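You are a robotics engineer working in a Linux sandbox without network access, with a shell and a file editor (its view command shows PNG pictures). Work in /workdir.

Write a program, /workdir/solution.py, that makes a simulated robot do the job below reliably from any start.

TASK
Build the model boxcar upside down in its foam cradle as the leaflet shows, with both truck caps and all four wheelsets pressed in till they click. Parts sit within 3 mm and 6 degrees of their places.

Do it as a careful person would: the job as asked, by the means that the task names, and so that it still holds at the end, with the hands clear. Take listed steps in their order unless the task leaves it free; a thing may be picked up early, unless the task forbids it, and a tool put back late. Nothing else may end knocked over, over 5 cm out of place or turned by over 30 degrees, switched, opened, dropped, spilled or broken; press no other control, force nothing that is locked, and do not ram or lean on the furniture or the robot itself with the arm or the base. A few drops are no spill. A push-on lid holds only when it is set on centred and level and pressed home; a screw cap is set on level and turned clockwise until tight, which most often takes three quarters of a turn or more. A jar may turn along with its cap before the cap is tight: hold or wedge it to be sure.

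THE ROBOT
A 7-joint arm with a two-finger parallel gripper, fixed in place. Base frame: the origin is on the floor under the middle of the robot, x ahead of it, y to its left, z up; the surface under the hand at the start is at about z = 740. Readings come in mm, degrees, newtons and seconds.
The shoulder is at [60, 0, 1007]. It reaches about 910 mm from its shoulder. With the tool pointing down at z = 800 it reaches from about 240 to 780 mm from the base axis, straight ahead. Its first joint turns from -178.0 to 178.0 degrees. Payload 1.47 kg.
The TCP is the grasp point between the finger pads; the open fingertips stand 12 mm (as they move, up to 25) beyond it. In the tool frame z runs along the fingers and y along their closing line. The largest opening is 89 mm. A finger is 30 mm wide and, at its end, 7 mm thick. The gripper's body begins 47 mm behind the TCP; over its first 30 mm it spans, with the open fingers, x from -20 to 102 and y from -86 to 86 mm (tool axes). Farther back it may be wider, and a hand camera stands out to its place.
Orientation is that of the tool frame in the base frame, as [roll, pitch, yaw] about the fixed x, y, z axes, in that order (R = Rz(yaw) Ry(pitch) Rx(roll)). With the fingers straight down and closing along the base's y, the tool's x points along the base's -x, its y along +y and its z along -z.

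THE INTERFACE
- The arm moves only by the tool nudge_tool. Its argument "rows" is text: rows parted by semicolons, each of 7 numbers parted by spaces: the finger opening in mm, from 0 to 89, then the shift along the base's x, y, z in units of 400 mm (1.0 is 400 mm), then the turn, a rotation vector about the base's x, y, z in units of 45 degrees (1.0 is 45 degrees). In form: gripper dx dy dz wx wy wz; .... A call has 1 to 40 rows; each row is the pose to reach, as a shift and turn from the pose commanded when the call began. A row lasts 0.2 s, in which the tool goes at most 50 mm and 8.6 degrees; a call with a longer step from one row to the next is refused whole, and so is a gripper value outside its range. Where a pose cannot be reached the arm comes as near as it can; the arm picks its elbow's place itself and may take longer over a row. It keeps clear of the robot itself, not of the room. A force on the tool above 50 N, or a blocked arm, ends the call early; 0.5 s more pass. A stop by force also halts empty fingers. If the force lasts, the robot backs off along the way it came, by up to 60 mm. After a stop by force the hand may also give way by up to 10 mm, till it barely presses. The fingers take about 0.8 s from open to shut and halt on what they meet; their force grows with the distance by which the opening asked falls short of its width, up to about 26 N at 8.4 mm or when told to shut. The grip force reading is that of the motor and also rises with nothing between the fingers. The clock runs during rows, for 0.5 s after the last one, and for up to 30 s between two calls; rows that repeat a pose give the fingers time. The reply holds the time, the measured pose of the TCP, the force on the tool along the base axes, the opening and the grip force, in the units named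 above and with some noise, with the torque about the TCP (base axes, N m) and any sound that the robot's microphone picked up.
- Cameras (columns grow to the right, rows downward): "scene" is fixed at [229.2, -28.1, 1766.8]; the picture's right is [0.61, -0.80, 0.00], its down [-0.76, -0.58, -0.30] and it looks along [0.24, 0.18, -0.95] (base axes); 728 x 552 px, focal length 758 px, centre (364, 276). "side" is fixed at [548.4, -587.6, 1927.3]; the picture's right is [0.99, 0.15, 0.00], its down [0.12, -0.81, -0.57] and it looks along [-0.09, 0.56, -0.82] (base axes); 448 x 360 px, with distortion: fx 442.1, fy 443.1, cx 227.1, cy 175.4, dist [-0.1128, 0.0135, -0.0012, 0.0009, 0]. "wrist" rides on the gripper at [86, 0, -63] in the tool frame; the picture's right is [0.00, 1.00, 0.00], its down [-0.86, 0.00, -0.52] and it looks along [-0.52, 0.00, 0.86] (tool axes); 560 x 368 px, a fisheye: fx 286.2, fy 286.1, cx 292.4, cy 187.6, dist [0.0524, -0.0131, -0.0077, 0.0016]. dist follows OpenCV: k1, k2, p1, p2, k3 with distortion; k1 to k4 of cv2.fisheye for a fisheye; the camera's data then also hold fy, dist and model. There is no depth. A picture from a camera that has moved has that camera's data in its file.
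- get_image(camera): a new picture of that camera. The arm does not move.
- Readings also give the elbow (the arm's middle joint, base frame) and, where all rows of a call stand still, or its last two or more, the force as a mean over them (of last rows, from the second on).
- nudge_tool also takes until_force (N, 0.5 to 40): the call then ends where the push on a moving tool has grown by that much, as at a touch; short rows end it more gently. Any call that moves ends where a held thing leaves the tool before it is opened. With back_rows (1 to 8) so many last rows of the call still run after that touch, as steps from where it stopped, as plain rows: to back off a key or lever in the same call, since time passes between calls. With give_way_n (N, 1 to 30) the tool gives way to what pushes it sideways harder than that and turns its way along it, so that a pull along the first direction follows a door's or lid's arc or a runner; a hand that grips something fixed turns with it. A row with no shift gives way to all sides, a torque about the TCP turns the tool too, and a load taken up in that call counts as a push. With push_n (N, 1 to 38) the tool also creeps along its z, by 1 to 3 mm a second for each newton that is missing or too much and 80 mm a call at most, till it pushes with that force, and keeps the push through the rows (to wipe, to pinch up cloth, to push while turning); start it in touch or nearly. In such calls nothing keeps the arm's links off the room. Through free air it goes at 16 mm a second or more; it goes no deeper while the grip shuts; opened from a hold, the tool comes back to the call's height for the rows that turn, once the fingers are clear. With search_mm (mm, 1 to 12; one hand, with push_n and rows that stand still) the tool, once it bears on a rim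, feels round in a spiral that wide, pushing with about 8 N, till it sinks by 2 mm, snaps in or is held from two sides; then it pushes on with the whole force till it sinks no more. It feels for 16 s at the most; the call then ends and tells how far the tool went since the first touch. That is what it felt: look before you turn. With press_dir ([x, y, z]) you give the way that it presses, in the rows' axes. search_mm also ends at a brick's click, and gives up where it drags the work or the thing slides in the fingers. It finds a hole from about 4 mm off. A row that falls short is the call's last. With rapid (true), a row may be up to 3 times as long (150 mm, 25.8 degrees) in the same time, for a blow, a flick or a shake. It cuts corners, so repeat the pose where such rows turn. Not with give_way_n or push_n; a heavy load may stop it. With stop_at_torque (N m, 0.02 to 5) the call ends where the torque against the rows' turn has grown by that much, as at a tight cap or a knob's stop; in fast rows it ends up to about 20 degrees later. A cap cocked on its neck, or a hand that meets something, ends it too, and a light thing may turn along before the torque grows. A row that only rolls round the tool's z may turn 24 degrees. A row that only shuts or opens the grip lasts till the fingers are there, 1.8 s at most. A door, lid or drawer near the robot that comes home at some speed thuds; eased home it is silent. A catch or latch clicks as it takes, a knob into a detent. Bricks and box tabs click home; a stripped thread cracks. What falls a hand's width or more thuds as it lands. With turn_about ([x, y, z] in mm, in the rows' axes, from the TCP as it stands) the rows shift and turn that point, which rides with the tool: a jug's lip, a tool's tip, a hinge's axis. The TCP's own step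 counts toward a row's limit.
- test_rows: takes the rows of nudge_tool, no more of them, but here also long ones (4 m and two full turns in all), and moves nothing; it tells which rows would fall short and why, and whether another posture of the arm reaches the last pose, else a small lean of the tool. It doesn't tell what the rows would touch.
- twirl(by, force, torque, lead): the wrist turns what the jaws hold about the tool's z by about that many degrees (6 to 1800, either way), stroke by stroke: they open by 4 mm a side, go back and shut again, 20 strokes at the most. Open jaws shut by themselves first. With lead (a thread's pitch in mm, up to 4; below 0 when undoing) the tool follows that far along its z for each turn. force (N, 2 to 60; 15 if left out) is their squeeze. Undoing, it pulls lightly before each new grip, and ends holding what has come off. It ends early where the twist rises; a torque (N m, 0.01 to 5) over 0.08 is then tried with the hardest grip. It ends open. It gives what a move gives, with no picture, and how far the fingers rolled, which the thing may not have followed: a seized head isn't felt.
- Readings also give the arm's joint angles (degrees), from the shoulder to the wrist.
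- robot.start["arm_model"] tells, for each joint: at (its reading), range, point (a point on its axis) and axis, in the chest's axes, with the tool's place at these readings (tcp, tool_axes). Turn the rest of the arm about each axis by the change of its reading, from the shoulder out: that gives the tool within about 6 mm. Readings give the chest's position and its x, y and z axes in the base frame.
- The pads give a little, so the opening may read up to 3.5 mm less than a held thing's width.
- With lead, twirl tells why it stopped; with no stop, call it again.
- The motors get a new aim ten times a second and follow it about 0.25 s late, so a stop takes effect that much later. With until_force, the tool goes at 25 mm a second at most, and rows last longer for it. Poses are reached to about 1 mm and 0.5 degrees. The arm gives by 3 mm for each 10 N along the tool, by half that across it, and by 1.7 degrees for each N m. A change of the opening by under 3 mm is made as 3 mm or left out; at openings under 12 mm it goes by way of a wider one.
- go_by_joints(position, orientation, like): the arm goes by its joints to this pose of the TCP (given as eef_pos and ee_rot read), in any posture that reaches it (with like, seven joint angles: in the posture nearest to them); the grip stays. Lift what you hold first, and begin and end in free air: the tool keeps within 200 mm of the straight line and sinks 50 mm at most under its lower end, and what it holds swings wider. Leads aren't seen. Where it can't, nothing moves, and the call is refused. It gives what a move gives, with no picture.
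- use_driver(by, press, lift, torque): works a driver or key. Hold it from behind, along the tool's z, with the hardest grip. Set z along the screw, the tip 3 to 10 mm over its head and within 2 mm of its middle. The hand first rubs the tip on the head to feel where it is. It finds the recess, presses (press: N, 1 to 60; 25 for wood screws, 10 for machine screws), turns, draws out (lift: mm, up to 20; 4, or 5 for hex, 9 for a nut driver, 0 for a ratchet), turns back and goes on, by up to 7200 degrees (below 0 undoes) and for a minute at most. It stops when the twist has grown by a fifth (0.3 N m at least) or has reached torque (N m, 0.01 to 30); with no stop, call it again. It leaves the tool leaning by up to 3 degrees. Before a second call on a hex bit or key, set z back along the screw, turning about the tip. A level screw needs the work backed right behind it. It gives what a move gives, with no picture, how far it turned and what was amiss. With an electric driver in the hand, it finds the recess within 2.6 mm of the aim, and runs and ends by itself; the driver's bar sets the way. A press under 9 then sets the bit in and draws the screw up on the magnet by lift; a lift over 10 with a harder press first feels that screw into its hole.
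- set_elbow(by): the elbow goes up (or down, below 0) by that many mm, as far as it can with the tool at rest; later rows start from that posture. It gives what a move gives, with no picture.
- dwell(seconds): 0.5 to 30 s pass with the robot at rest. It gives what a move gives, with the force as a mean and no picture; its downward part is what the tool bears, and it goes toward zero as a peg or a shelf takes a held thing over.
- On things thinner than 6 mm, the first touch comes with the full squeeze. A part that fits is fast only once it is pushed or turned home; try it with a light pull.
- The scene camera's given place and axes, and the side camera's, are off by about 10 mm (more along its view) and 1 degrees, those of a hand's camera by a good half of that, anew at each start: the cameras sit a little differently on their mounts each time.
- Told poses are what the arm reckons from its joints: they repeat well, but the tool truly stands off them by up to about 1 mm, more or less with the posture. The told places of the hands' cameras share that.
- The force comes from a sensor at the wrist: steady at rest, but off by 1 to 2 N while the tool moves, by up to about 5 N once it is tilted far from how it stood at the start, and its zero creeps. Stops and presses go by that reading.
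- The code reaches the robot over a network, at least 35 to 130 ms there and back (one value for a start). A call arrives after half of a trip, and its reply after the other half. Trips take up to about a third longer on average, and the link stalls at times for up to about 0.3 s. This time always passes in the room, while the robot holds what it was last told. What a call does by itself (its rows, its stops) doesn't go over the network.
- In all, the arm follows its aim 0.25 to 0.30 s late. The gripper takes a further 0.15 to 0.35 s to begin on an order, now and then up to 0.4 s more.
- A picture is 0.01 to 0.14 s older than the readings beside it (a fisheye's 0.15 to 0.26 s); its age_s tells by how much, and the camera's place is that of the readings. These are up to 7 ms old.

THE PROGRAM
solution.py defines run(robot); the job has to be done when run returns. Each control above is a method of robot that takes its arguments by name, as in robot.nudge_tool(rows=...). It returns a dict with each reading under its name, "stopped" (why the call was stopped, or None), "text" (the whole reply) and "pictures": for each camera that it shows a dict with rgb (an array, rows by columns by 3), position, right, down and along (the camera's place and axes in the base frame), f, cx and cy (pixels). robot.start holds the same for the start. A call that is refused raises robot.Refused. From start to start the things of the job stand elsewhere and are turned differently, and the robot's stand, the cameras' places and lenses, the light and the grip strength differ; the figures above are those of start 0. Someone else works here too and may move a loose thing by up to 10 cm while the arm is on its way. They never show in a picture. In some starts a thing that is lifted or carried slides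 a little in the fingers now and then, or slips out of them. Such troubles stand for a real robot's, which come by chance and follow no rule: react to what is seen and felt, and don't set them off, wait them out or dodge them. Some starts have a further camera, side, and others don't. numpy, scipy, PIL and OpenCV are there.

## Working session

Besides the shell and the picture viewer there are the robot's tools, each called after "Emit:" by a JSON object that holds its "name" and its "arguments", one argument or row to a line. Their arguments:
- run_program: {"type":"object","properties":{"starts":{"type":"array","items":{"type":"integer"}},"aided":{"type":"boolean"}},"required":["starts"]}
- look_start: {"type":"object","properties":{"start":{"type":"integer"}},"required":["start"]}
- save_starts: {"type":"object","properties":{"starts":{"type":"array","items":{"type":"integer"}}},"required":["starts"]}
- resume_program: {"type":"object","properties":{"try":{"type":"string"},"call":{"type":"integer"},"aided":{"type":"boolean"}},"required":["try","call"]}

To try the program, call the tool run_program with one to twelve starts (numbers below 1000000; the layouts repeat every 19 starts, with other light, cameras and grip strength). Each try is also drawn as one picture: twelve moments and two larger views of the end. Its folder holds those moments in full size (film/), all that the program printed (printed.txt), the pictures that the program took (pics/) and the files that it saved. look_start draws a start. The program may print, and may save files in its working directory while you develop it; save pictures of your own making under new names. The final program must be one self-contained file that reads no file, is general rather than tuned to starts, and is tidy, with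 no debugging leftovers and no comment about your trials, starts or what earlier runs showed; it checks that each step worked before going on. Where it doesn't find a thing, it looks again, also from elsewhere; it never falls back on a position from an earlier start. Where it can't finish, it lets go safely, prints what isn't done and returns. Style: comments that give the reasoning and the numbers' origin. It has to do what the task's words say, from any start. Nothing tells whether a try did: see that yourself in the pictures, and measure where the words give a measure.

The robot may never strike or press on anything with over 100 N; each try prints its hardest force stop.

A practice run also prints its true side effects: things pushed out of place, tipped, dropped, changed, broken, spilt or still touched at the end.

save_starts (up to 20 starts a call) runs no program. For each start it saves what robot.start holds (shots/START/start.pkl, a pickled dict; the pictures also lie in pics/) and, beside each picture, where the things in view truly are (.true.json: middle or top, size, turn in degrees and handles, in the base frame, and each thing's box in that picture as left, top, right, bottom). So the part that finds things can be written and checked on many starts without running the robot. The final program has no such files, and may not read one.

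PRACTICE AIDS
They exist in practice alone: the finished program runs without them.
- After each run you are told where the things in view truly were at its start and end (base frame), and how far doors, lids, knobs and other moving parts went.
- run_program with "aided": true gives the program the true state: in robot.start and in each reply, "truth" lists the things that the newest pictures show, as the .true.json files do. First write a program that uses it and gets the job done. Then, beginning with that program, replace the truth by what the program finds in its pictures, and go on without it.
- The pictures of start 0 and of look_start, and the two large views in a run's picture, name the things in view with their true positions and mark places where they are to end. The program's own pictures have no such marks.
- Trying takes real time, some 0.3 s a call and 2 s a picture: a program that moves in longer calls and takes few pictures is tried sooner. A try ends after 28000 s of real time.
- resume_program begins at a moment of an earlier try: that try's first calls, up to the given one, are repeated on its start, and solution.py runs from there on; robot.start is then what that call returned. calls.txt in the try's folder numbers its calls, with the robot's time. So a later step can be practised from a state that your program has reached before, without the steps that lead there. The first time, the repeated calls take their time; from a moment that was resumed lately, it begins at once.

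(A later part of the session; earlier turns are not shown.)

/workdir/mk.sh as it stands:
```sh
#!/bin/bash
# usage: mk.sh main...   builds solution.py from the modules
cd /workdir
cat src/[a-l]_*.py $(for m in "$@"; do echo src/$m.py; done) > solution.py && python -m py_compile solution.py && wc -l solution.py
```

```bash
cd /workdir && cat src/g_pilot.py src/e_room.py
```

```text
# ---------------------------------------------------------------- ways over the bench

class Thing:
    """A part of the kit where it was last seen. It is askew unless it stands upright on the table.

    It is sure once pictures from several sides have told how it lies; not sure (False) once there
    is reason for doubt; and neither (None) while it has just been seen from above.
    """

    def __init__(self, kind, T, score=1.0, fitted=False):
        self.kind, self.T, self.score, self.fitted = kind, T, score, fitted
        self.askew, self.sure = False, None

    def middle(self):
        return apply(self.T, self.kind.middle)

    def blocks(self):
        return placed(self.T, blocks_of(self.kind.shape))

    def overlaps(self, other):
        """Whether the two can't both be there. Parts may lie on the holder."""
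        if (self.kind is HOLDER) != (other.kind is HOLDER):
            return False
        twins = self.kind is other.kind and norm(self.middle() - other.middle()) < 10
        return twins or clearance(self.blocks(), other.blocks()) < -3


class Bench:
    """What is known of the workplace."""

    def __init__(self, body):
        self.set_body(body)
        self.leaflet = None
        self.things = []

    def set_body(self, body):
        # The wall is on the far side from the robot.
        if apply(inv(body), SHOULDER)[1] > 0:
            body = body @ flat(yaw=180)
        self.body, self.frame = body, body @ flat(z=-BODY_HEIGHT)
        self.level = self.frame[2, 3]
        xs, ys = (np.arange(low + 5, high, 15.0) for low, high in zip(TABLE_LOW, TABLE_HIGH))
        self.cells = apply(self.frame, grid_of(xs, ys))
        self.unseen = np.ones(self.cells.shape[:2])

    def leaflet_blocks(self):
        if self.leaflet is None:  # till it is measured, all the room behind the cradle is its own
            return leaflet_blocks(self.frame @ flat(y=45), spare=120)
        return leaflet_blocks(self.leaflet)

    def fixed_blocks(self):
        return np.vstack([placed(self.frame, np.vstack([[TABLE_TOP], CRADLE, FURNITURE])), self.leaflet_blocks()])

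    def blocks(self, without=()):
        return np.vstack([self.fixed_blocks()] + [t.blocks() for t in self.things if t not in without])

    def loose(self, kind):
        return [thing for thing in self.things if thing.kind is kind and not thing.fitted]

    def forget(self, thing):
        self.things = [other for other in self.things if other is not thing]

    def over_table(self, points, margin=0.0):
        xy = apply(inv(self.frame), points)[..., :2]
        return (xy > TABLE_LOW + margin).all(-1) & (xy < TABLE_HIGH - margin).all(-1)


def least(values, floor):
    """The least of the values, or None as soon as one is under the floor."""
    result = np.inf
    for value in values:
        if value < floor:
            return None
        result = min(result, value)
    return result


class Pilot:
    """Takes the hand, and what it holds, from place to place without touching anything."""

    def __init__(self, arm, bench):
        self.arm, self.bench = arm, bench
        self.held, self.in_hand = None, None  # the thing, and its pose in the tool's frame

    def gap(self, posture, opening, obstacles):
        moving = posture.blocks(opening)
        if self.held:
            moving = np.vstack([moving, placed(posture.tool @ self.in_hand, blocks_of(self.held.kind.shape))])
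        return clearance(moving, obstacles)

    def ways(self, start, goal):
        """Lists of corners, straight over or by way of the bench's front, the best first."""
        def raised(T, height):
            return shifted(T, max(0.0, self.bench.level + height - T[2, 3]) * UP)

        def plumb(T):
            """The tool swung upright under the wrist."""
            return pose((T[:3, 3] - 247 * T[:3, 2]) * [1, 1, 0] + T[2, 3] * UP, downward(swing_and_heading(T)[1]))

        def in_front(T, height, y, upright):
            """Two corners: forward from T, as it is or swinging upright, and from there to the height."""
            x, _, z = apply(inv(self.bench.frame), T[:3, 3])
            return [pose(apply(self.bench.frame, (np.clip(x, -250, 250), y, level)), turned[:3, :3])
                    for level, turned in ((z, plumb(T) if upright else T), (height, plumb(T)))]

        def cost(corners):
            # A part is carried low, so that it has not far to fall.
            places = np.array([T[:3, 3] for T in [start] + corners])
            heights = (places[1:, 2] + places[:-1, 2]) / 2 - self.bench.level
            return norm(np.diff(places, axis=0)) @ (heights - 45 if self.held else np.ones(len(heights)))

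        ways = []
        # With the TCP 72 mm up, the fingertips and a held part pass over all that lies on the table.
        for height in (72, 90, 110, 135, 170, 220):
            first, last = raised(start, height), raised(goal, height)
            ways += [[first, last, goal], [first, plumb(first), plumb(last), last, goal]]
            for y, upright in itertools.product((-85, -140), (True, False)):
                leave, enter = in_front(first, height, y, upright), in_front(last, height, y, upright)[::-1]
                ways += [[first, *between, last, goal] for between in (enter, leave, leave + enter)]
        return sorted(ways, key=cost)

    def route(self, goal, opening):
        """The rows of the best way that is clear and in reach, or None."""
        arm, obstacles = self.arm, self.bench.blocks(without=[self.held])
        start = Posture(arm.aim)
        first, last = (self.gap(posture, opening, obstacles) for posture in (start, Posture(goal)))
        if last < 0:
            return None

        def gap_at(T):
            """A start that seems to be within something is forgiven, but less so with each millimetre from it."""
            posture, forgiven = Posture(T), max(0.0, -first - norm((T - arm.aim)[:3, 3]) / 5)
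            return self.gap(posture, opening, obstacles) + forgiven if posture.sound or not start.sound else -np.inf

        tight, refused = min(12.0, max(0.0, first) - 1, last - 1), 0
        for corners in self.ways(arm.aim, goal):
            rows = []
            for a, b in zip([arm.aim] + corners, corners):
                if np.allclose(a, b, atol=1e-3):
                    continue
                wound = None if rows else arm.wound
                # The hand turns only with 12 mm to spare; it enters and leaves a tight spot straight and slowly.
                turns = norm(untwist(inv(a) @ b)[3:]) > 8
                gap = least(map(gap_at, stride(a, b, 10, wound)), 12 if turns else tight)
                if gap is None:
                    break
                rows += stride(a, b, 32 if gap >= 12 else 14, wound) + [b]  # the repeat keeps the corner from being cut
            else:
                if not rows or arm.can_follow(rows):
                    return rows + [goal]
                refused += 1
                if refused == 3:
                    break
        return None

    def travel(self, goal, opening=None):
        """Goes there by a clear way, if there is one, and tells whether it arrived."""
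        arm = self.arm
        for _ in range(3):
            self.raise_elbow()
            rows = self.route(goal, arm.width if opening is None else min(opening, arm.width))
            if rows is None:
                return False
            if opening is not None and opening < arm.opening:
                arm.jaws(opening)
            if arm.follow(rows):
                if opening is not None and opening != arm.opening:
                    arm.jaws(opening)
                return True
            # The robot tells of a lost part up to a call late, which is no reason to stay.
            if self.held or "left the tool" not in str(arm.stopped):
                break
        return False

    def raise_elbow(self):
        """The arm lets its elbow drift sideways, but ways are planned for an elbow that is up."""
        if abs(cross(UP, Posture(self.arm.tool).outward) @ (self.arm.elbow - SHOULDER)) > 45:
            self.arm.note(self.arm.robot.set_elbow(by=100))

    def leave_shelving(self):
        """The hand may start among the shelves, its camera tucked behind their post. It feels its way out."""
        arm, frame = self.arm, self.bench.frame
        for _ in range(16):
            x, y, _ = apply(inv(frame), arm.aim[:3, 3])
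            if x > -250:
                return
            away = frame[:3, :3] @ (x - SHELF_POST[0], y - SHELF_POST[1], 0)
            if norm(away) < 160 and away @ arm.aim[:3, 0] < 0:  # the post is within the camera's reach
                way = unit(unit(away) - arm.aim[:3, 0])
            elif y > -150 and x < -320:  # the arm swings round the post
                way = cross(Posture(arm.aim).outward, UP)
            else:
                way = frame[:3, 0]
            if arm.feel(30 * way, 5, 2):
                arm.go(shifted(arm.aim, 12 * unit(unit(arm.force * [1, 1, 0]) - 0.5 * way)), 4)

    def viewpoints(self, point, distance, heading=None, side=UP):
        """Poses that show this point, best first: from that side, with the camera towards that heading."""
        camera = self.arm.mount.T[:3, 3]
        wish = swing_and_heading(self.arm.aim)[1] if heading is None else heading
        outward = np.cross(unit((point - SHOULDER) * [1, 1, 0]), UP)
        options = []
        for turn, pitch, lean in itertools.product(range(0, 360, 30), (0, 20), (0, 15, 30)):
            axes = Rotation.from_rotvec(lean * outward, degrees=True).as_matrix()
            axes = axes @ downward(wish + turn) @ spin("y", pitch)
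            for aside in (0,) if side is UP else (0, -25, 25):
                # The fingers leave the picture free from -6 to 43 degrees off the tool's z.
                sight = axes @ spin("x", aside) @ spin("y", -20) @ UP
                slant = np.degrees(np.arccos(min(1, -sight @ side)))
                cost = slant + 0.3 * lean + abs(wrap(turn)) * (0.05 if heading is None else 0.5)
                options.append((cost, pose(point - distance * sight - axes @ camera, axes)))
        obstacles = self.bench.blocks(without=[self.held])
        for _, T in sorted(options, key=lambda option: option[0]):
            posture = Posture(T)
            if posture.sound and abs(posture.wind) < 135 and self.gap(posture, 89, obstacles) > 20:
                yield T

    def look_at(self, point, distance, heading=None, side=UP):
        """A picture of this point from about so far away, or None where the hand can't get to see it."""
        for T in itertools.islice(self.viewpoints(point, distance, heading, side), 4):
            if self.travel(T, 89):
                return self.arm.look()
        return None


# ---------------------------------------------------------------- clearance
# A block is a box in space, as four rows: its middle and its three half edges.

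def block(x0, x1, y0, y1, z0, z1):
    low, high = np.array([x0, y0, z0], float), np.array([x1, y1, z1], float)
    return np.vstack([(low + high) / 2, np.diag(abs(high - low) / 2)])


def placed(T, blocks):
    moved = np.reshape(blocks, (-1, 4, 3)) @ T[:3, :3].T
    moved[:, 0] += T[:3, 3]
    return moved


def bounds(solid):
    return block(*np.c_[solid.corners.min(0), solid.corners.max(0)].ravel())


@functools.lru_cache(None)
def blocks_of(shape):
    return np.array([bounds(solid) for solid in shape.solids])


def parting(a, b, axes):
    """The widest gap between blocks a and b along any of these axes; below 0 where they overlap."""
    def along(rows):
        return abs(axes @ np.swapaxes(rows, -1, -2)).sum(-1)

    gaps = along(a[..., :1, :] - b[..., :1, :]) - along(a[..., 1:, :]) - along(b[..., 1:, :])
    return np.where(norm(axes) > 0.5, gaps, -np.inf).max(-1)


def clearance(moving, standing, enough=25.0):
    """The least gap between two sets of blocks, by the separating axis test."""
    near = parting(moving[:, None], standing[None], unit(standing[None, :, 1:])) < enough
    if not near.any():
        return enough
    a, b = (blocks[k] for blocks, k in zip((moving, standing), np.nonzero(near)))
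    A, B = unit(a[:, 1:]), unit(b[:, 1:])
    across = np.cross(A[:, :, None], B[:, None]).reshape(-1, 9, 3)
    across = unit(across) * (norm(across) > 1e-3)[..., None]
    return min(enough, parting(a, b, np.concatenate([A, B, across], axis=1)).min())


@functools.lru_cache(256)
def finger_blocks(opening):
    tip, y = tip_length(opening), opening / 2
    return np.array([block(-15, 15, s * y, s * (y + thick), tip - top, tip - foot)
                     for s in SIDES for foot, top, thick in FINGER])


SHOULDER = np.array([60.0, 0.0, 1007.0])


class Posture:
    """How the arm stands, with its elbow up, for a pose of the tool. The sizes are the arm model's."""

    UPPER_ARM, FOREARM = 297.7, 351.2  # from axis to axis
    # The palm, the camera, the last joint and the wrist's bend; measured from afar, with 4 mm to spare.
    HAND = np.array([block(-24, 24, -58, 58, -77, -45), block(-44, 44, -61, 61, -150, -77),
                     block(0, 105, -24, 24, -100, -45), block(-52, 52, -52, 52, -300, -150)])
    WRIST = block(-50, 70, -55, 55, -50, 55)
    LINK = block(-48, 48, -108, 55, -330, 48)  # the forearm bows out to the right

    def __init__(self, tool):
        self.tool, along = tool, tool[:3, 2]
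        # The wrist bends about an axis 247 mm up the tool and 76 mm off it, towards the forearm.
        centre = foot = tool[:3, 3] - 247 * along
        for _ in range(4):
            ray = centre - SHOULDER
            span, outward = norm(ray), unit(ray * [1, 1, 0])
            cosine = (self.FOREARM**2 + span**2 - self.UPPER_ARM**2) / (2 * self.FOREARM * span)
            # The forearm's axis runs 12.75 degrees steeper than the line from the elbow to the wrist.
            slope = np.arccos(min(cosine, 1)) + np.radians(12.75) - np.arcsin(ray[2] / span)
            forearm = outward * np.cos(slope) - UP * np.sin(slope)
            offset = unit(forearm - along * (forearm @ along))
            centre = foot - 76 * offset
        self.centre, self.outward, self.forearm, self.offset = centre, outward, forearm, offset
        self.left = cross(offset, along)
        self.wind = np.degrees(np.arctan2(-offset @ tool[:3, 1], offset @ tool[:3, 0]))  # the last joint
        # The arm spans 649 mm when straight. A wrist that is nearly straight or rolled over may flip,
        # which would swing the forearm about.
        self.sound = (150 < span < 636 and forearm @ along < np.cos(np.radians(15))
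                      and self.left @ cross(UP, outward) > 0)

    def blocks(self, opening):
        wrist = pose(self.centre, np.c_[self.offset, self.left, -self.tool[:3, 2]])
        link = pose(self.centre, np.c_[cross(self.left, self.forearm), self.left, self.forearm])
        return np.vstack([placed(self.tool, np.vstack([finger_blocks(opening), self.HAND])),
                          placed(wrist, self.WRIST), placed(link, self.LINK)])


# The cradle is fixed to the bench, so the furniture is known once the body has been found. The
# bench's frame lies on the table under the body's middle, with x along the body to the right and
# y towards the wall. Each block has 2 to 5 mm to spare.
TABLE_LOW, TABLE_HIGH = np.array([-395.0, -214.0]), np.array([490.0, 207.0])
CRADLE = np.array([block(-126, 126, -40, 40, 0, 29), block(-115, 115, -29, 29, 0, BODY_HEIGHT)]
                  + [block(s * POST - 4, s * POST + 4, -4, 4, 0, BODY_HEIGHT + POST_HEIGHT) for s in SIDES])
FURNITURE = np.array([
    block(-900, 1200, 202, 400, -700, 1200),  # wall
    block(-900, -410, -215, 400, -700, 1200),  # shelving on the left
    block(431, 460, -41, 1, 0, 88), block(431, 460, 29, 72, 0, 117),  # the next kit's bridge piers, on the right
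    block(441, 470, -111, -69, 0, 64), block(481, 500, -166, -144, 0, 87),  # its abutment and signal
    block(490, 700, -214, -70, 0, 70), block(497, 1200, -70, 207, 0, 330)])  # its girder and track; its leaflet
SHELF_POST = (-425.0, -185.0)  # the shelving's front post
TABLE_TOP = block(-410, 1200, -214, 207, -60, -3)  # sunk by 3 mm, as fingertips may come right down

# The leaflet leans back by 18 degrees. Its frame lies on the middle of its foot, with z up the sheet.
LEAFLET_LEAN = pose(turn=spin("x", -18))
LEAFLET_WIDTH, LEAFLET_HEIGHT = 420.0, 305.0


def leaflet_blocks(foot, spare=4.0):
    """The sheet, and its prop behind it as four steps."""
    x = LEAFLET_WIDTH / 2 + spare
    prop = [block(-x, x, 23 * k + 25, 140, 0, 72 * k + 72) for k in range(4)]
    return np.vstack([placed(foot @ LEAFLET_LEAN, block(-x, x, -3, 30, 0, LEAFLET_HEIGHT + 4)), placed(foot, prop)])
```

```bash
cd /workdir && cp -r src v/src_ctx9 && ./mk.sh y0 z_log
```

```text
2451 solution.py
```

Emit:
{"name": "run_program", "arguments": {
  "starts": [217,300,301,302,303,304,305,306,307,308,309,310]
}}

```text
start 217: the program ran to its end; ended at 1024 s after 546 calls; force stops 0; side effects: none; picture: runs/033_start217/film.png
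truly, at the start (base frame, mm): steel weight middle [297.0, 341.0, 744.0], turned -129.0 degrees; underframe middle [326.0, 132.0, 746.0], turned -34.0 degrees; knuckle coupler middle [186.0, 295.0, 745.0], turned 41.0 degrees; truck frame middle [603.0, 83.0, 748.0], turned -61.0 degrees; knuckle coupler middle [361.0, 346.0, 745.0], turned -132.0 degrees; truck frame middle [757.0, 146.0, 748.0], turned -142.0 degrees; truck cap middle [453.0, 137.0, 745.0], turned 109.0 degrees; wheelset middle [626.0, -151.0, 750.0], turned 58.0 degrees; wheelset middle [498.0, 94.0, 750.0], turned -70.0 degrees; truck cap middle [168.0, 344.0, 745.0], turned -175.0 degrees; wheelset middle [723.0, -12.0, 750.0], turned -89.0 degrees; wheelset middle [675.0, -15.0, 751.0], turned 68.0 degrees; boxcar leaflet middle [526.0, 358.0, 885.0], turned -44.0 degrees; boxcar body middle [460.0, 233.0, 785.0], turned -45.0 degrees
truly, at the end (base frame, mm): steel weight middle [460.0, 235.0, 808.0], turned -45.0 degrees; underframe middle [460.0, 235.0, 810.0], turned -45.0 degrees; knuckle coupler middle [390.0, 304.0, 813.0], turned 135.0 degrees; truck frame middle [403.0, 291.0, 819.0], turned 135.0 degrees; knuckle coupler middle [530.0, 165.0, 813.0], turned -43.0 degrees; truck frame middle [516.0, 177.0, 819.0], turned -45.0 degrees; truck cap middle [516.0, 178.0, 822.0], turned -173.0 degrees; wheelset middle [416.0, 278.0, 822.0], turned 135.0 degrees; wheelset middle [390.0, 303.0, 822.0], turned -45.0 degrees; truck cap middle [403.0, 291.0, 822.0], turned 155.0 degrees; wheelset middle [529.0, 165.0, 822.0], turned -45.0 degrees; wheelset middle [503.0, 190.0, 822.0], turned -45.0 degrees; boxcar leaflet middle [526.0, 358.0, 885.0], turned -44.0 degrees; boxcar body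 middle [460.0, 234.0, 785.0], turned -45.0 degrees; wheelset holder middle [559.0, -21.0, 743.0], turned -45.0 degrees
The boxcar is built.
cpu 190 calls 546 pics 94

start 300: the program ran to its end; ended at 887 s after 494 calls; force stops 0; side effects: none; picture: runs/033_start300/film.png
truly, at the start (base frame, mm): steel weight middle [570.0, 407.0, 744.0], turned 17.0 degrees; underframe middle [425.0, 79.0, 746.0], turned -77.0 degrees; knuckle coupler middle [378.0, 410.0, 745.0], turned -1.0 degrees; truck frame middle [651.0, -243.0, 748.0], turned -1.0 degrees; knuckle coupler middle [385.0, 333.0, 745.0], turned 139.0 degrees; truck frame middle [601.0, -155.0, 748.0], turned 155.0 degrees; truck cap middle [459.0, 444.0, 745.0], turned 33.0 degrees; wheelset middle [506.0, -227.0, 750.0], turned 88.0 degrees; wheelset middle [378.0, -111.0, 750.0], turned -163.0 degrees; truck cap middle [401.0, 267.0, 745.0], turned 133.0 degrees; wheelset middle [512.0, -137.0, 750.0], turned 66.0 degrees; wheelset middle [392.0, -241.0, 750.0], turned -147.0 degrees; wheelset holder middle [430.0, -160.0, 743.0], turned -90.0 degrees; boxcar body middle [540.0, 90.0, 785.0], turned -90.0 degrees; medium stone pier middle [520.0, -355.0, 782.0], turned -90.0 degrees; boxcar leaflet middle [668.0, 120.0, 885.0], turned -90.0 degrees
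truly, at the end (base frame, mm): steel weight middle [541.0, 90.0, 808.0], turned 90.0 degrees; underframe middle [541.0, 90.0, 810.0], turned -90.0 degrees; knuckle coupler middle [542.0, 189.0, 813.0], turned 89.0 degrees; truck frame middle [541.0, 170.0, 819.0], turned -90.0 degrees; knuckle coupler middle [541.0, -9.0, 813.0], turned -90.0 degrees; truck frame middle [541.0, 10.0, 819.0], turned 90.0 degrees; truck cap middle [541.0, 10.0, 822.0], turned 30.0 degrees; wheelset middle [541.0, 28.0, 822.0], turned 90.0 degrees; wheelset middle [541.0, -8.0, 822.0], turned -91.0 degrees; truck cap middle [541.0, 170.0, 822.0], turned 119.0 degrees; wheelset middle [541.0, 188.0, 822.0], turned 90.0 degrees; wheelset middle [541.0, 152.0, 822.0], turned -89.0 degrees; boxcar leaflet middle [668.0, 120.0, 885.0], turned -90.0 degrees; boxcar body middle [541.0, 90.0, 785.0], turned -90.0 degrees; wheelset holder middle [430.0, -160.0, 743.0], turned -90.0 degrees
LOST steel weight 45
LOST underframe 87
The boxcar is built.
cpu 139 calls 494 pics 84

start 301: the program ran to its end; ended at 1614 s after 783 calls; force stops 0; side effects: none; picture: runs/033_start301/film.png
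truly, at the start (base frame, mm): steel weight middle [388.0, 266.0, 744.0], turned -167.0 degrees; underframe middle [480.0, 103.0, 746.0], turned -39.0 degrees; knuckle coupler middle [323.0, 402.0, 745.0], turned 80.0 degrees; truck frame middle [728.0, 29.0, 748.0], turned -66.0 degrees; knuckle coupler middle [358.0, 520.0, 745.0], turned 86.0 degrees; truck frame middle [860.0, 71.0, 748.0], turned -90.0 degrees; truck cap middle [217.0, 336.0, 745.0], turned 172.0 degrees; wheelset middle [619.0, -77.0, 750.0], turned -135.0 degrees; wheelset middle [717.0, -200.0, 750.0], turned -20.0 degrees; truck cap middle [449.0, 220.0, 745.0], turned 151.0 degrees; wheelset middle [790.0, -90.0, 750.0], turned 139.0 degrees; wheelset middle [764.0, -156.0, 750.0], turned -97.0 degrees; boxcar body middle [566.0, 198.0, 785.0], turned -45.0 degrees; boxcar leaflet middle [670.0, 277.0, 885.0], turned -46.0 degrees
truly, at the end (base frame, mm): steel weight middle [567.0, 198.0, 808.0], turned -45.0 degrees; underframe middle [567.0, 198.0, 810.0], turned -45.0 degrees; knuckle coupler middle [497.0, 268.0, 813.0], turned 135.0 degrees; truck frame middle [510.0, 255.0, 819.0], turned -46.0 degrees; knuckle coupler middle [637.0, 129.0, 813.0], turned -44.0 degrees; truck frame middle [623.0, 141.0, 819.0], turned 135.0 degrees; truck cap middle [510.0, 255.0, 822.0], turned -98.0 degrees; wheelset middle [523.0, 242.0, 822.0], turned -46.0 degrees; wheelset middle [611.0, 154.0, 822.0], turned -45.0 degrees; truck cap middle [623.0, 142.0, 822.0], turned -136.0 degrees; wheelset middle [498.0, 268.0, 822.0], turned 134.0 degrees; wheelset middle [636.0, 128.0, 822.0], turned -45.0 degrees; boxcar leaflet middle [670.0, 277.0, 885.0], turned -46.0 degrees; boxcar body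 middle [567.0, 198.0, 785.0], turned -45.0 degrees; wheelset holder middle [665.0, -56.0, 743.0], turned -45.0 degrees
The boxcar is built.
cpu 383 calls 783 pics 149

start 302: the program ran to its end; ended at 862 s after 480 calls; force stops 0; side effects: none; picture: runs/033_start302/film.png
truly, at the start (base frame, mm): steel weight middle [311.0, 474.0, 744.0], turned 59.0 degrees; underframe middle [379.0, 181.0, 746.0], turned 133.0 degrees; knuckle coupler middle [266.0, 293.0, 745.0], turned 86.0 degrees; truck frame middle [739.0, 95.0, 748.0], turned -27.0 degrees; knuckle coupler middle [416.0, 39.0, 745.0], turned 143.0 degrees; truck frame middle [657.0, 39.0, 748.0], turned -43.0 degrees; truck cap middle [179.0, 300.0, 745.0], turned -83.0 degrees; wheelset middle [686.0, -160.0, 750.0], turned -2.0 degrees; wheelset middle [603.0, -148.0, 750.0], turned -87.0 degrees; truck cap middle [331.0, 138.0, 745.0], turned 15.0 degrees; wheelset middle [831.0, 43.0, 750.0], turned -100.0 degrees; wheelset middle [799.0, -43.0, 750.0], turned -165.0 degrees; boxcar body middle [495.0, 198.0, 785.0], turned -45.0 degrees; wheelset holder middle [594.0, -57.0, 743.0], turned -45.0 degrees; boxcar leaflet middle [578.0, 306.0, 885.0], turned -45.0 degrees
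truly, at the end (base frame, mm): steel weight middle [496.0, 199.0, 808.0], turned 135.0 degrees; underframe middle [496.0, 199.0, 810.0], turned 135.0 degrees; knuckle coupler middle [566.0, 129.0, 813.0], turned -45.0 degrees; truck frame middle [552.0, 142.0, 819.0], turned -44.0 degrees; knuckle coupler middle [427.0, 268.0, 813.0], turned 135.0 degrees; truck frame middle [439.0, 255.0, 819.0], turned 135.0 degrees; truck cap middle [553.0, 142.0, 822.0], turned -137.0 degrees; wheelset middle [427.0, 267.0, 822.0], turned 135.0 degrees; wheelset middle [452.0, 242.0, 822.0], turned -46.0 degrees; truck cap middle [439.0, 255.0, 822.0], turned 20.0 degrees; wheelset middle [539.0, 154.0, 822.0], turned -44.0 degrees; wheelset middle [565.0, 129.0, 822.0], turned 136.0 degrees; boxcar leaflet middle [578.0, 306.0, 885.0], turned -45.0 degrees; boxcar body middle [496.0, 198.0, 785.0], turned -45.0 degrees; wheelset holder middle [594.0, -57.0, 743.0], turned -45.0 degrees
The boxcar is built.
cpu 123 calls 480 pics 77

start 303: the program ran to its end; ended at 848 s after 473 calls; force stops 0; side effects: none; picture: runs/033_start303/film.png
truly, at the start (base frame, mm): steel weight middle [271.0, 543.0, 744.0], turned 51.0 degrees; underframe middle [353.0, 301.0, 746.0], turned 129.0 degrees; knuckle coupler middle [346.0, 461.0, 745.0], turned -19.0 degrees; truck frame middle [652.0, 144.0, 748.0], turned 113.0 degrees; knuckle coupler middle [330.0, 412.0, 745.0], turned -51.0 degrees; truck frame middle [806.0, 112.0, 748.0], turned 177.0 degrees; truck cap middle [269.0, 421.0, 745.0], turned 79.0 degrees; wheelset middle [719.0, 188.0, 750.0], turned -8.0 degrees; wheelset middle [540.0, 181.0, 751.0], turned 103.0 degrees; truck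 cap middle [395.0, 499.0, 745.0], turned 63.0 degrees; wheelset middle [596.0, 217.0, 750.0], turned 176.0 degrees; wheelset middle [473.0, 169.0, 750.0], turned -151.0 degrees; hinge middle [183.0, 799.0, 1101.0], turned -37.0 degrees
truly, at the end (base frame, mm): steel weight middle [496.0, 340.0, 808.0], turned 135.0 degrees; underframe middle [496.0, 340.0, 810.0], turned 135.0 degrees; knuckle coupler middle [426.0, 410.0, 813.0], turned 135.0 degrees; truck frame middle [439.0, 396.0, 819.0], turned 136.0 degrees; knuckle coupler middle [566.0, 271.0, 813.0], turned -44.0 degrees; truck frame middle [552.0, 283.0, 819.0], turned 136.0 degrees; truck cap middle [439.0, 397.0, 822.0], turned 66.0 degrees; wheelset middle [539.0, 296.0, 822.0], turned -43.0 degrees; wheelset middle [426.0, 409.0, 822.0], turned -44.0 degrees; truck cap middle [552.0, 284.0, 822.0], turned 168.0 degrees; wheelset middle [565.0, 271.0, 822.0], turned 136.0 degrees; wheelset middle [452.0, 384.0, 822.0], turned -45.0 degrees; boxcar leaflet middle [589.0, 438.0, 885.0], turned -45.0 degrees; boxcar body middle [496.0, 340.0, 785.0], turned -45.0 degrees; wheelset holder middle [594.0, 85.0, 743.0], turned -45.0 degrees
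The boxcar is built.
cpu 122 calls 473 pics 77

start 304: the program ran to its end; ended at 1588 s after 814 calls; force stops 0; side effects: none; picture: runs/033_start304/film.png
truly, at the start (base frame, mm): steel weight middle [290.0, 265.0, 744.0], turned 55.0 degrees; underframe middle [389.0, 155.0, 746.0], turned -44.0 degrees; knuckle coupler middle [296.0, 353.0, 745.0], turned 63.0 degrees; truck frame middle [711.0, 74.0, 748.0], turned -12.0 degrees; knuckle coupler middle [243.0, 385.0, 745.0], turned 44.0 degrees; truck frame middle [472.0, -42.0, 748.0], turned -61.0 degrees; truck cap middle [416.0, 206.0, 745.0], turned 50.0 degrees; wheelset middle [803.0, 37.0, 750.0], turned 28.0 degrees; wheelset middle [610.0, 55.0, 750.0], turned -15.0 degrees; truck cap middle [347.0, 441.0, 745.0], turned -160.0 degrees; wheelset middle [677.0, -58.0, 750.0], turned 41.0 degrees; wheelset middle [566.0, -132.0, 750.0], turned -158.0 degrees; coach bolt middle [-6.0, 579.0, 1109.0], turned -18.0 degrees; hinge middle [183.0, 658.0, 1101.0], turned -37.0 degrees
truly, at the end (base frame, mm): steel weight middle [496.0, 198.0, 808.0], turned 135.0 degrees; underframe middle [496.0, 198.0, 810.0], turned -45.0 degrees; knuckle coupler middle [566.0, 128.0, 813.0], turned -45.0 degrees; truck frame middle [552.0, 141.0, 819.0], turned -43.0 degrees; knuckle coupler middle [426.0, 268.0, 813.0], turned 135.0 degrees; truck frame middle [439.0, 254.0, 819.0], turned -45.0 degrees; truck cap middle [553.0, 141.0, 822.0], turned 84.0 degrees; wheelset middle [565.0, 129.0, 822.0], turned -43.0 degrees; wheelset middle [539.0, 154.0, 822.0], turned -43.0 degrees; truck cap middle [440.0, 254.0, 822.0], turned 171.0 degrees; wheelset middle [452.0,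 242.0, 822.0], turned 135.0 degrees; wheelset middle [426.0, 267.0, 822.0], turned -45.0 degrees; boxcar leaflet middle [573.0, 303.0, 885.0], turned -44.0 degrees; boxcar body middle [496.0, 198.0, 785.0], turned -45.0 degrees; wheelset holder middle [594.0, -56.0, 743.0], turned -45.0 degrees
LOST coupler 144
The boxcar is built.
cpu 276 calls 814 pics 153

start 305: the program ran to its end; ended at 947 s after 530 calls; force stops 0; side effects: none; picture: runs/033_start305/film.png
truly, at the start (base frame, mm): steel weight middle [318.0, 576.0, 744.0], turned -127.0 degrees; underframe middle [291.0, 287.0, 746.0], turned 162.0 degrees; knuckle coupler middle [69.0, 479.0, 745.0], turned 9.0 degrees; truck frame middle [567.0, 172.0, 748.0], turned 101.0 degrees; knuckle coupler middle [193.0, 568.0, 745.0], turned 155.0 degrees; truck frame middle [431.0, 74.0, 748.0], turned 124.0 degrees; truck cap middle [84.0, 424.0, 745.0], turned -176.0 degrees; wheelset middle [380.0, 136.0, 750.0], turned 16.0 degrees; wheelset middle [543.0, -9.0, 750.0], turned 58.0 degrees; truck cap middle [116.0, 626.0, 745.0], turned -66.0 degrees; wheelset middle [620.0, 54.0, 750.0], turned -150.0 degrees; wheelset middle [517.0, 222.0, 750.0], turned 131.0 degrees; boxcar leaflet middle [542.0, 414.0, 885.0], turned -45.0 degrees; boxcar body middle [389.0, 375.0, 785.0], turned -45.0 degrees; wheelset holder middle [488.0, 120.0, 743.0], turned -45.0 degrees; medium stone pier middle [689.0, 46.0, 782.0], turned -45.0 degrees
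truly, at the end (base frame, mm): steel weight middle [390.0, 376.0, 808.0], turned -45.0 degrees; underframe middle [389.0, 376.0, 810.0], turned 135.0 degrees; knuckle coupler middle [320.0, 445.0, 813.0], turned 135.0 degrees; truck frame middle [333.0, 432.0, 819.0], turned 135.0 degrees; knuckle coupler middle [459.0, 306.0, 813.0], turned -45.0 degrees; truck frame middle [445.0, 319.0, 819.0], turned 135.0 degrees; truck cap middle [333.0, 432.0, 822.0], turned 153.0 degrees; wheelset middle [320.0, 445.0, 822.0], turned 135.0 degrees; wheelset middle [345.0, 419.0, 822.0], turned 135.0 degrees; truck cap middle [446.0, 319.0, 823.0], turned -108.0 degrees; wheelset middle [458.0, 306.0, 822.0], turned -45.0 degrees; wheelset middle [433.0, 331.0, 822.0], turned 135.0 degrees; boxcar body middle [389.0, 375.0, 785.0], turned -45.0 degrees; boxcar leaflet middle [542.0, 414.0, 885.0], turned -45.0 degrees; wheelset holder middle [488.0, 120.0, 743.0], turned -45.0 degrees
LOST underframe 84
The boxcar is built.
cpu 147 calls 530 pics 88

start 306: the program ran to its end; ended at 801 s after 455 calls; force stops 0; side effects: none; picture: runs/033_start306/film.png
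truly, at the start (base frame, mm): steel weight middle [343.0, 503.0, 744.0], turned 165.0 degrees; underframe middle [276.0, 288.0, 746.0], turned -50.0 degrees; knuckle coupler middle [270.0, 466.0, 745.0], turned -154.0 degrees; truck frame middle [762.0, 106.0, 748.0], turned 103.0 degrees; knuckle coupler middle [171.0, 419.0, 745.0], turned -136.0 degrees; truck frame middle [748.0, -17.0, 748.0], turned 86.0 degrees; truck cap middle [183.0, 284.0, 745.0], turned 168.0 degrees; wheelset middle [508.0, 19.0, 752.0], turned 90.0 degrees; wheelset middle [454.0, 60.0, 750.0], turned -149.0 degrees; truck cap middle [128.0, 358.0, 745.0], turned -30.0 degrees; wheelset middle [514.0, -56.0, 752.0], turned -31.0 degrees; wheelset middle [601.0, 17.0, 750.0], turned -169.0 degrees; coach bolt middle [-41.0, 614.0, 1109.0], turned -18.0 degrees; hinge middle [148.0, 693.0, 1101.0], turned -37.0 degrees
truly, at the end (base frame, mm): steel weight middle [460.0, 234.0, 808.0], turned 135.0 degrees; underframe middle [460.0, 234.0, 810.0], turned -45.0 degrees; knuckle coupler middle [530.0, 164.0, 813.0], turned -45.0 degrees; truck frame middle [516.0, 178.0, 819.0], turned 134.0 degrees; knuckle coupler middle [391.0, 304.0, 813.0], turned 134.0 degrees; truck frame middle [404.0, 291.0, 819.0], turned 135.0 degrees; truck cap middle [404.0, 291.0, 822.0], turned 147.0 degrees; wheelset middle [416.0, 278.0, 822.0], turned 135.0 degrees; wheelset middle [391.0, 303.0, 822.0], turned -45.0 degrees; truck cap middle [517.0, 178.0, 822.0], turned -86.0 degrees; wheelset middle [504.0, 191.0, 822.0], turned -46.0 degrees; wheelset middle [529.0, 165.0, 822.0], turned 134.0 degrees; boxcar leaflet middle [574.0, 306.0, 885.0], turned -47.0 degrees; boxcar body middle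 [460.0, 234.0, 785.0], turned -45.0 degrees; wheelset holder middle [570.0, -51.0, 743.0], turned -47.0 degrees
The boxcar is built.
cpu 123 calls 455 pics 74

start 307: the program ran to its end; ended at 1088 s after 602 calls; force stops 0; side effects: none; picture: runs/033_start307/film.png
truly, at the start (base frame, mm): steel weight middle [416.0, 544.0, 744.0], turned -109.0 degrees; underframe middle [422.0, 193.0, 746.0], turned 138.0 degrees; knuckle coupler middle [317.0, 438.0, 745.0], turned 170.0 degrees; truck frame middle [557.0, 177.0, 748.0], turned 132.0 degrees; knuckle coupler middle [434.0, 295.0, 745.0], turned 97.0 degrees; truck frame middle [739.0, 75.0, 748.0], turned -105.0 degrees; truck cap middle [194.0, 471.0, 745.0], turned 114.0 degrees; wheelset middle [655.0, -80.0, 750.0], turned 140.0 degrees; wheelset middle [786.0, 197.0, 750.0], turned -39.0 degrees; truck cap middle [392.0, 455.0, 745.0], turned -31.0 degrees; wheelset middle [745.0, -36.0, 750.0], turned 68.0 degrees; wheelset middle [880.0, 111.0, 750.0], turned 32.0 degrees; boxcar body middle [530.0, 304.0, 785.0], turned -45.0 degrees; wheelset holder middle [629.0, 50.0, 743.0], turned -45.0 degrees; boxcar leaflet middle [627.0, 396.0, 885.0], turned -45.0 degrees
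truly, at the end (base frame, mm): steel weight middle [530.0, 305.0, 808.0], turned -45.0 degrees; underframe middle [531.0, 305.0, 810.0], turned 135.0 degrees; knuckle coupler middle [461.0, 374.0, 813.0], turned 135.0 degrees; truck frame middle [587.0, 248.0, 819.0], turned 134.0 degrees; knuckle coupler middle [600.0, 234.0, 813.0], turned -45.0 degrees; truck frame middle [474.0, 361.0, 819.0], turned -47.0 degrees; truck cap middle [587.0, 247.0, 822.0], turned 114.0 degrees; wheelset middle [487.0, 348.0, 822.0], turned -47.0 degrees; wheelset middle [574.0, 261.0, 822.0], turned -46.0 degrees; truck cap middle [474.0, 361.0, 822.0], turned -45.0 degrees; wheelset middle [462.0, 374.0, 822.0], turned 133.0 degrees; wheelset middle [599.0, 235.0, 822.0], turned 134.0 degrees; boxcar leaflet middle [628.0, 395.0, 885.0], turned -45.0 degrees; boxcar body middle [531.0, 304.0, 785.0], turned -45.0 degrees; wheelset holder middle [629.0, 50.0, 743.0], turned -45.0 degrees
The boxcar is built.
cpu 203 calls 602 pics 98

start 308: the program ran to its end; ended at 883 s after 477 calls; force stops 0; side effects: none; picture: runs/033_start308/film.png
truly, at the start (base frame, mm): steel weight middle [240.0, 423.0, 744.0], turned -42.0 degrees; underframe middle [375.0, 251.0, 746.0], turned -52.0 degrees; knuckle coupler middle [347.0, 184.0, 745.0], turned 148.0 degrees; truck frame middle [759.0, -90.0, 748.0], turned 43.0 degrees; knuckle coupler middle [362.0, 391.0, 745.0], turned 115.0 degrees; truck frame middle [547.0, -43.0, 748.0], turned -149.0 degrees; truck cap middle [282.0, 462.0, 745.0], turned -96.0 degrees; wheelset middle [509.0, 98.0, 750.0], turned 77.0 degrees; wheelset middle [485.0, 31.0, 750.0], turned 77.0 degrees; truck cap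 middle [374.0, 487.0, 745.0], turned -47.0 degrees; wheelset middle [716.0, -155.0, 750.0], turned 125.0 degrees; wheelset middle [789.0, 121.0, 750.0], turned -173.0 degrees; hinge middle [218.0, 693.0, 1101.0], turned -37.0 degrees; coach bolt middle [29.0, 614.0, 1109.0], turned -18.0 degrees
truly, at the end (base frame, mm): steel weight middle [531.0, 234.0, 808.0], turned 136.0 degrees; underframe middle [531.0, 234.0, 810.0], turned -45.0 degrees; knuckle coupler middle [462.0, 304.0, 813.0], turned 134.0 degrees; truck frame middle [588.0, 178.0, 819.0], turned -44.0 degrees; knuckle coupler middle [601.0, 164.0, 813.0], turned -45.0 degrees; truck frame middle [475.0, 290.0, 819.0], turned -46.0 degrees; truck cap middle [588.0, 178.0, 823.0], turned -109.0 degrees; wheelset middle [575.0, 190.0, 822.0], turned 136.0 degrees; wheelset middle [487.0, 277.0, 822.0], turned 134.0 degrees; truck cap middle [475.0, 291.0, 822.0], turned -62.0 degrees; wheelset middle [462.0, 303.0, 822.0], turned 134.0 degrees; wheelset middle [601.0, 165.0, 822.0], turned 136.0 degrees; boxcar leaflet middle [630.0, 334.0, 885.0], turned -45.0 degrees; boxcar body middle [531.0, 234.0, 785.0], turned -45.0 degrees; wheelset holder middle [629.0, -21.0, 743.0], turned -45.0 degrees
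The boxcar is built.
cpu 137 calls 477 pics 75

start 309: the program ran to its end; ended at 1009 s after 590 calls; force stops 0; side effects: none; picture: runs/033_start309/film.png
truly, at the start (base frame, mm): steel weight middle [597.0, 409.0, 744.0], turned -87.0 degrees; underframe middle [372.0, 210.0, 746.0], turned 78.0 degrees; knuckle coupler middle [425.0, 54.0, 745.0], turned 131.0 degrees; truck frame middle [635.0, -291.0, 748.0], turned 101.0 degrees; knuckle coupler middle [457.0, 135.0, 745.0], turned -121.0 degrees; truck frame middle [534.0, -162.0, 748.0], turned 113.0 degrees; truck cap middle [419.0, 369.0, 745.0], turned -22.0 degrees; wheelset middle [421.0, -154.0, 752.0], turned -102.0 degrees; wheelset middle [368.0, -63.0, 750.0], turned 39.0 degrees; truck cap middle [405.0, 430.0, 745.0], turned 174.0 degrees; wheelset middle [519.0, -283.0, 750.0], turned 98.0 degrees; wheelset middle [668.0, -201.0, 750.0], turned 44.0 degrees; wheelset holder middle [438.0, -157.0, 743.0], turned -89.0 degrees; medium stone pier middle [520.0, -355.0, 782.0], turned -90.0 degrees; tall stone pier middle [590.0, -355.0, 790.0], turned -90.0 degrees; stone abutment middle [450.0, -365.0, 770.0], turned -90.0 degrees
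truly, at the end (base frame, mm): steel weight middle [540.0, 90.0, 808.0], turned 90.0 degrees; underframe middle [540.0, 91.0, 810.0], turned 90.0 degrees; knuckle coupler middle [540.0, -8.0, 813.0], turned -92.0 degrees; truck frame middle [540.0, 10.0, 819.0], turned -90.0 degrees; knuckle coupler middle [541.0, 189.0, 813.0], turned 89.0 degrees; truck frame middle [540.0, 170.0, 819.0], turned 88.0 degrees; truck cap middle [541.0, 171.0, 822.0], turned -57.0 degrees; wheelset middle [540.0, -8.0, 822.0], turned -90.0 degrees; wheelset middle [541.0, 188.0, 822.0], turned 88.0 degrees; truck cap middle [540.0, 11.0, 822.0], turned 157.0 degrees; wheelset middle [540.0, 152.0, 822.0], turned 88.0 degrees; wheelset middle [540.0, 28.0, 822.0], turned 90.0 degrees; boxcar leaflet middle [664.0, 62.0, 885.0], turned -89.0 degrees; boxcar body middle [540.0, 91.0, 785.0], turned -90.0 degrees; wheelset holder middle [437.0, -157.0, 743.0], turned -89.0 degrees
LOST wheelset 377
The boxcar is built.
cpu 160 calls 590 pics 103

start 310: the program ran to its end; ended at 937 s after 517 calls; force stops 0; side effects: none; picture: runs/033_start310/film.png
truly, at the start (base frame, mm): steel weight middle [296.0, 554.0, 744.0], turned -89.0 degrees; underframe middle [274.0, 225.0, 746.0], turned 136.0 degrees; knuckle coupler middle [322.0, 262.0, 745.0], turned -51.0 degrees; truck frame middle [697.0, -10.0, 748.0], turned -45.0 degrees; knuckle coupler middle [235.0, 422.0, 745.0], turned -156.0 degrees; truck frame middle [556.0, 138.0, 748.0], turned 168.0 degrees; truck cap middle [154.0, 474.0, 745.0], turned -157.0 degrees; wheelset middle [686.0, 107.0, 750.0], turned 0.0 degrees; wheelset middle [595.0, -19.0, 750.0], turned 111.0 degrees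; truck cap middle [386.0, 61.0, 745.0], turned 55.0 degrees; wheelset middle [482.0, -40.0, 750.0], turned 107.0 degrees; wheelset middle [416.0, 118.0, 752.0], turned -129.0 degrees; boxcar body middle [424.0, 269.0, 785.0], turned -45.0 degrees; wheelset holder middle [477.0, 65.0, 743.0], turned -45.0 degrees; boxcar leaflet middle [516.0, 368.0, 885.0], turned -44.0 degrees
truly, at the end (base frame, mm): steel weight middle [424.0, 270.0, 808.0], turned 135.0 degrees; underframe middle [425.0, 270.0, 810.0], turned 135.0 degrees; knuckle coupler middle [494.0, 200.0, 813.0], turned -45.0 degrees; truck frame middle [481.0, 213.0, 819.0], turned 136.0 degrees; knuckle coupler middle [355.0, 340.0, 813.0], turned 134.0 degrees; truck frame middle [368.0, 326.0, 819.0], turned -46.0 degrees; truck cap middle [481.0, 213.0, 822.0], turned -172.0 degrees; wheelset middle [355.0, 339.0, 822.0], turned 134.0 degrees; wheelset middle [493.0, 201.0, 822.0], turned 136.0 degrees; truck cap middle [368.0, 327.0, 822.0], turned 85.0 degrees; wheelset middle [380.0, 313.0, 822.0], turned 134.0 degrees; wheelset middle [468.0, 226.0, 822.0], turned -44.0 degrees; boxcar leaflet middle [516.0, 368.0, 885.0], turned -44.0 degrees; boxcar body middle [424.0, 270.0, 785.0], turned -45.0 degrees; wheelset holder middle [477.0, 65.0, 743.0], turned -45.0 degrees
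LOST wheelset 315
The boxcar is built.
cpu 140 calls 517 pics 85
```

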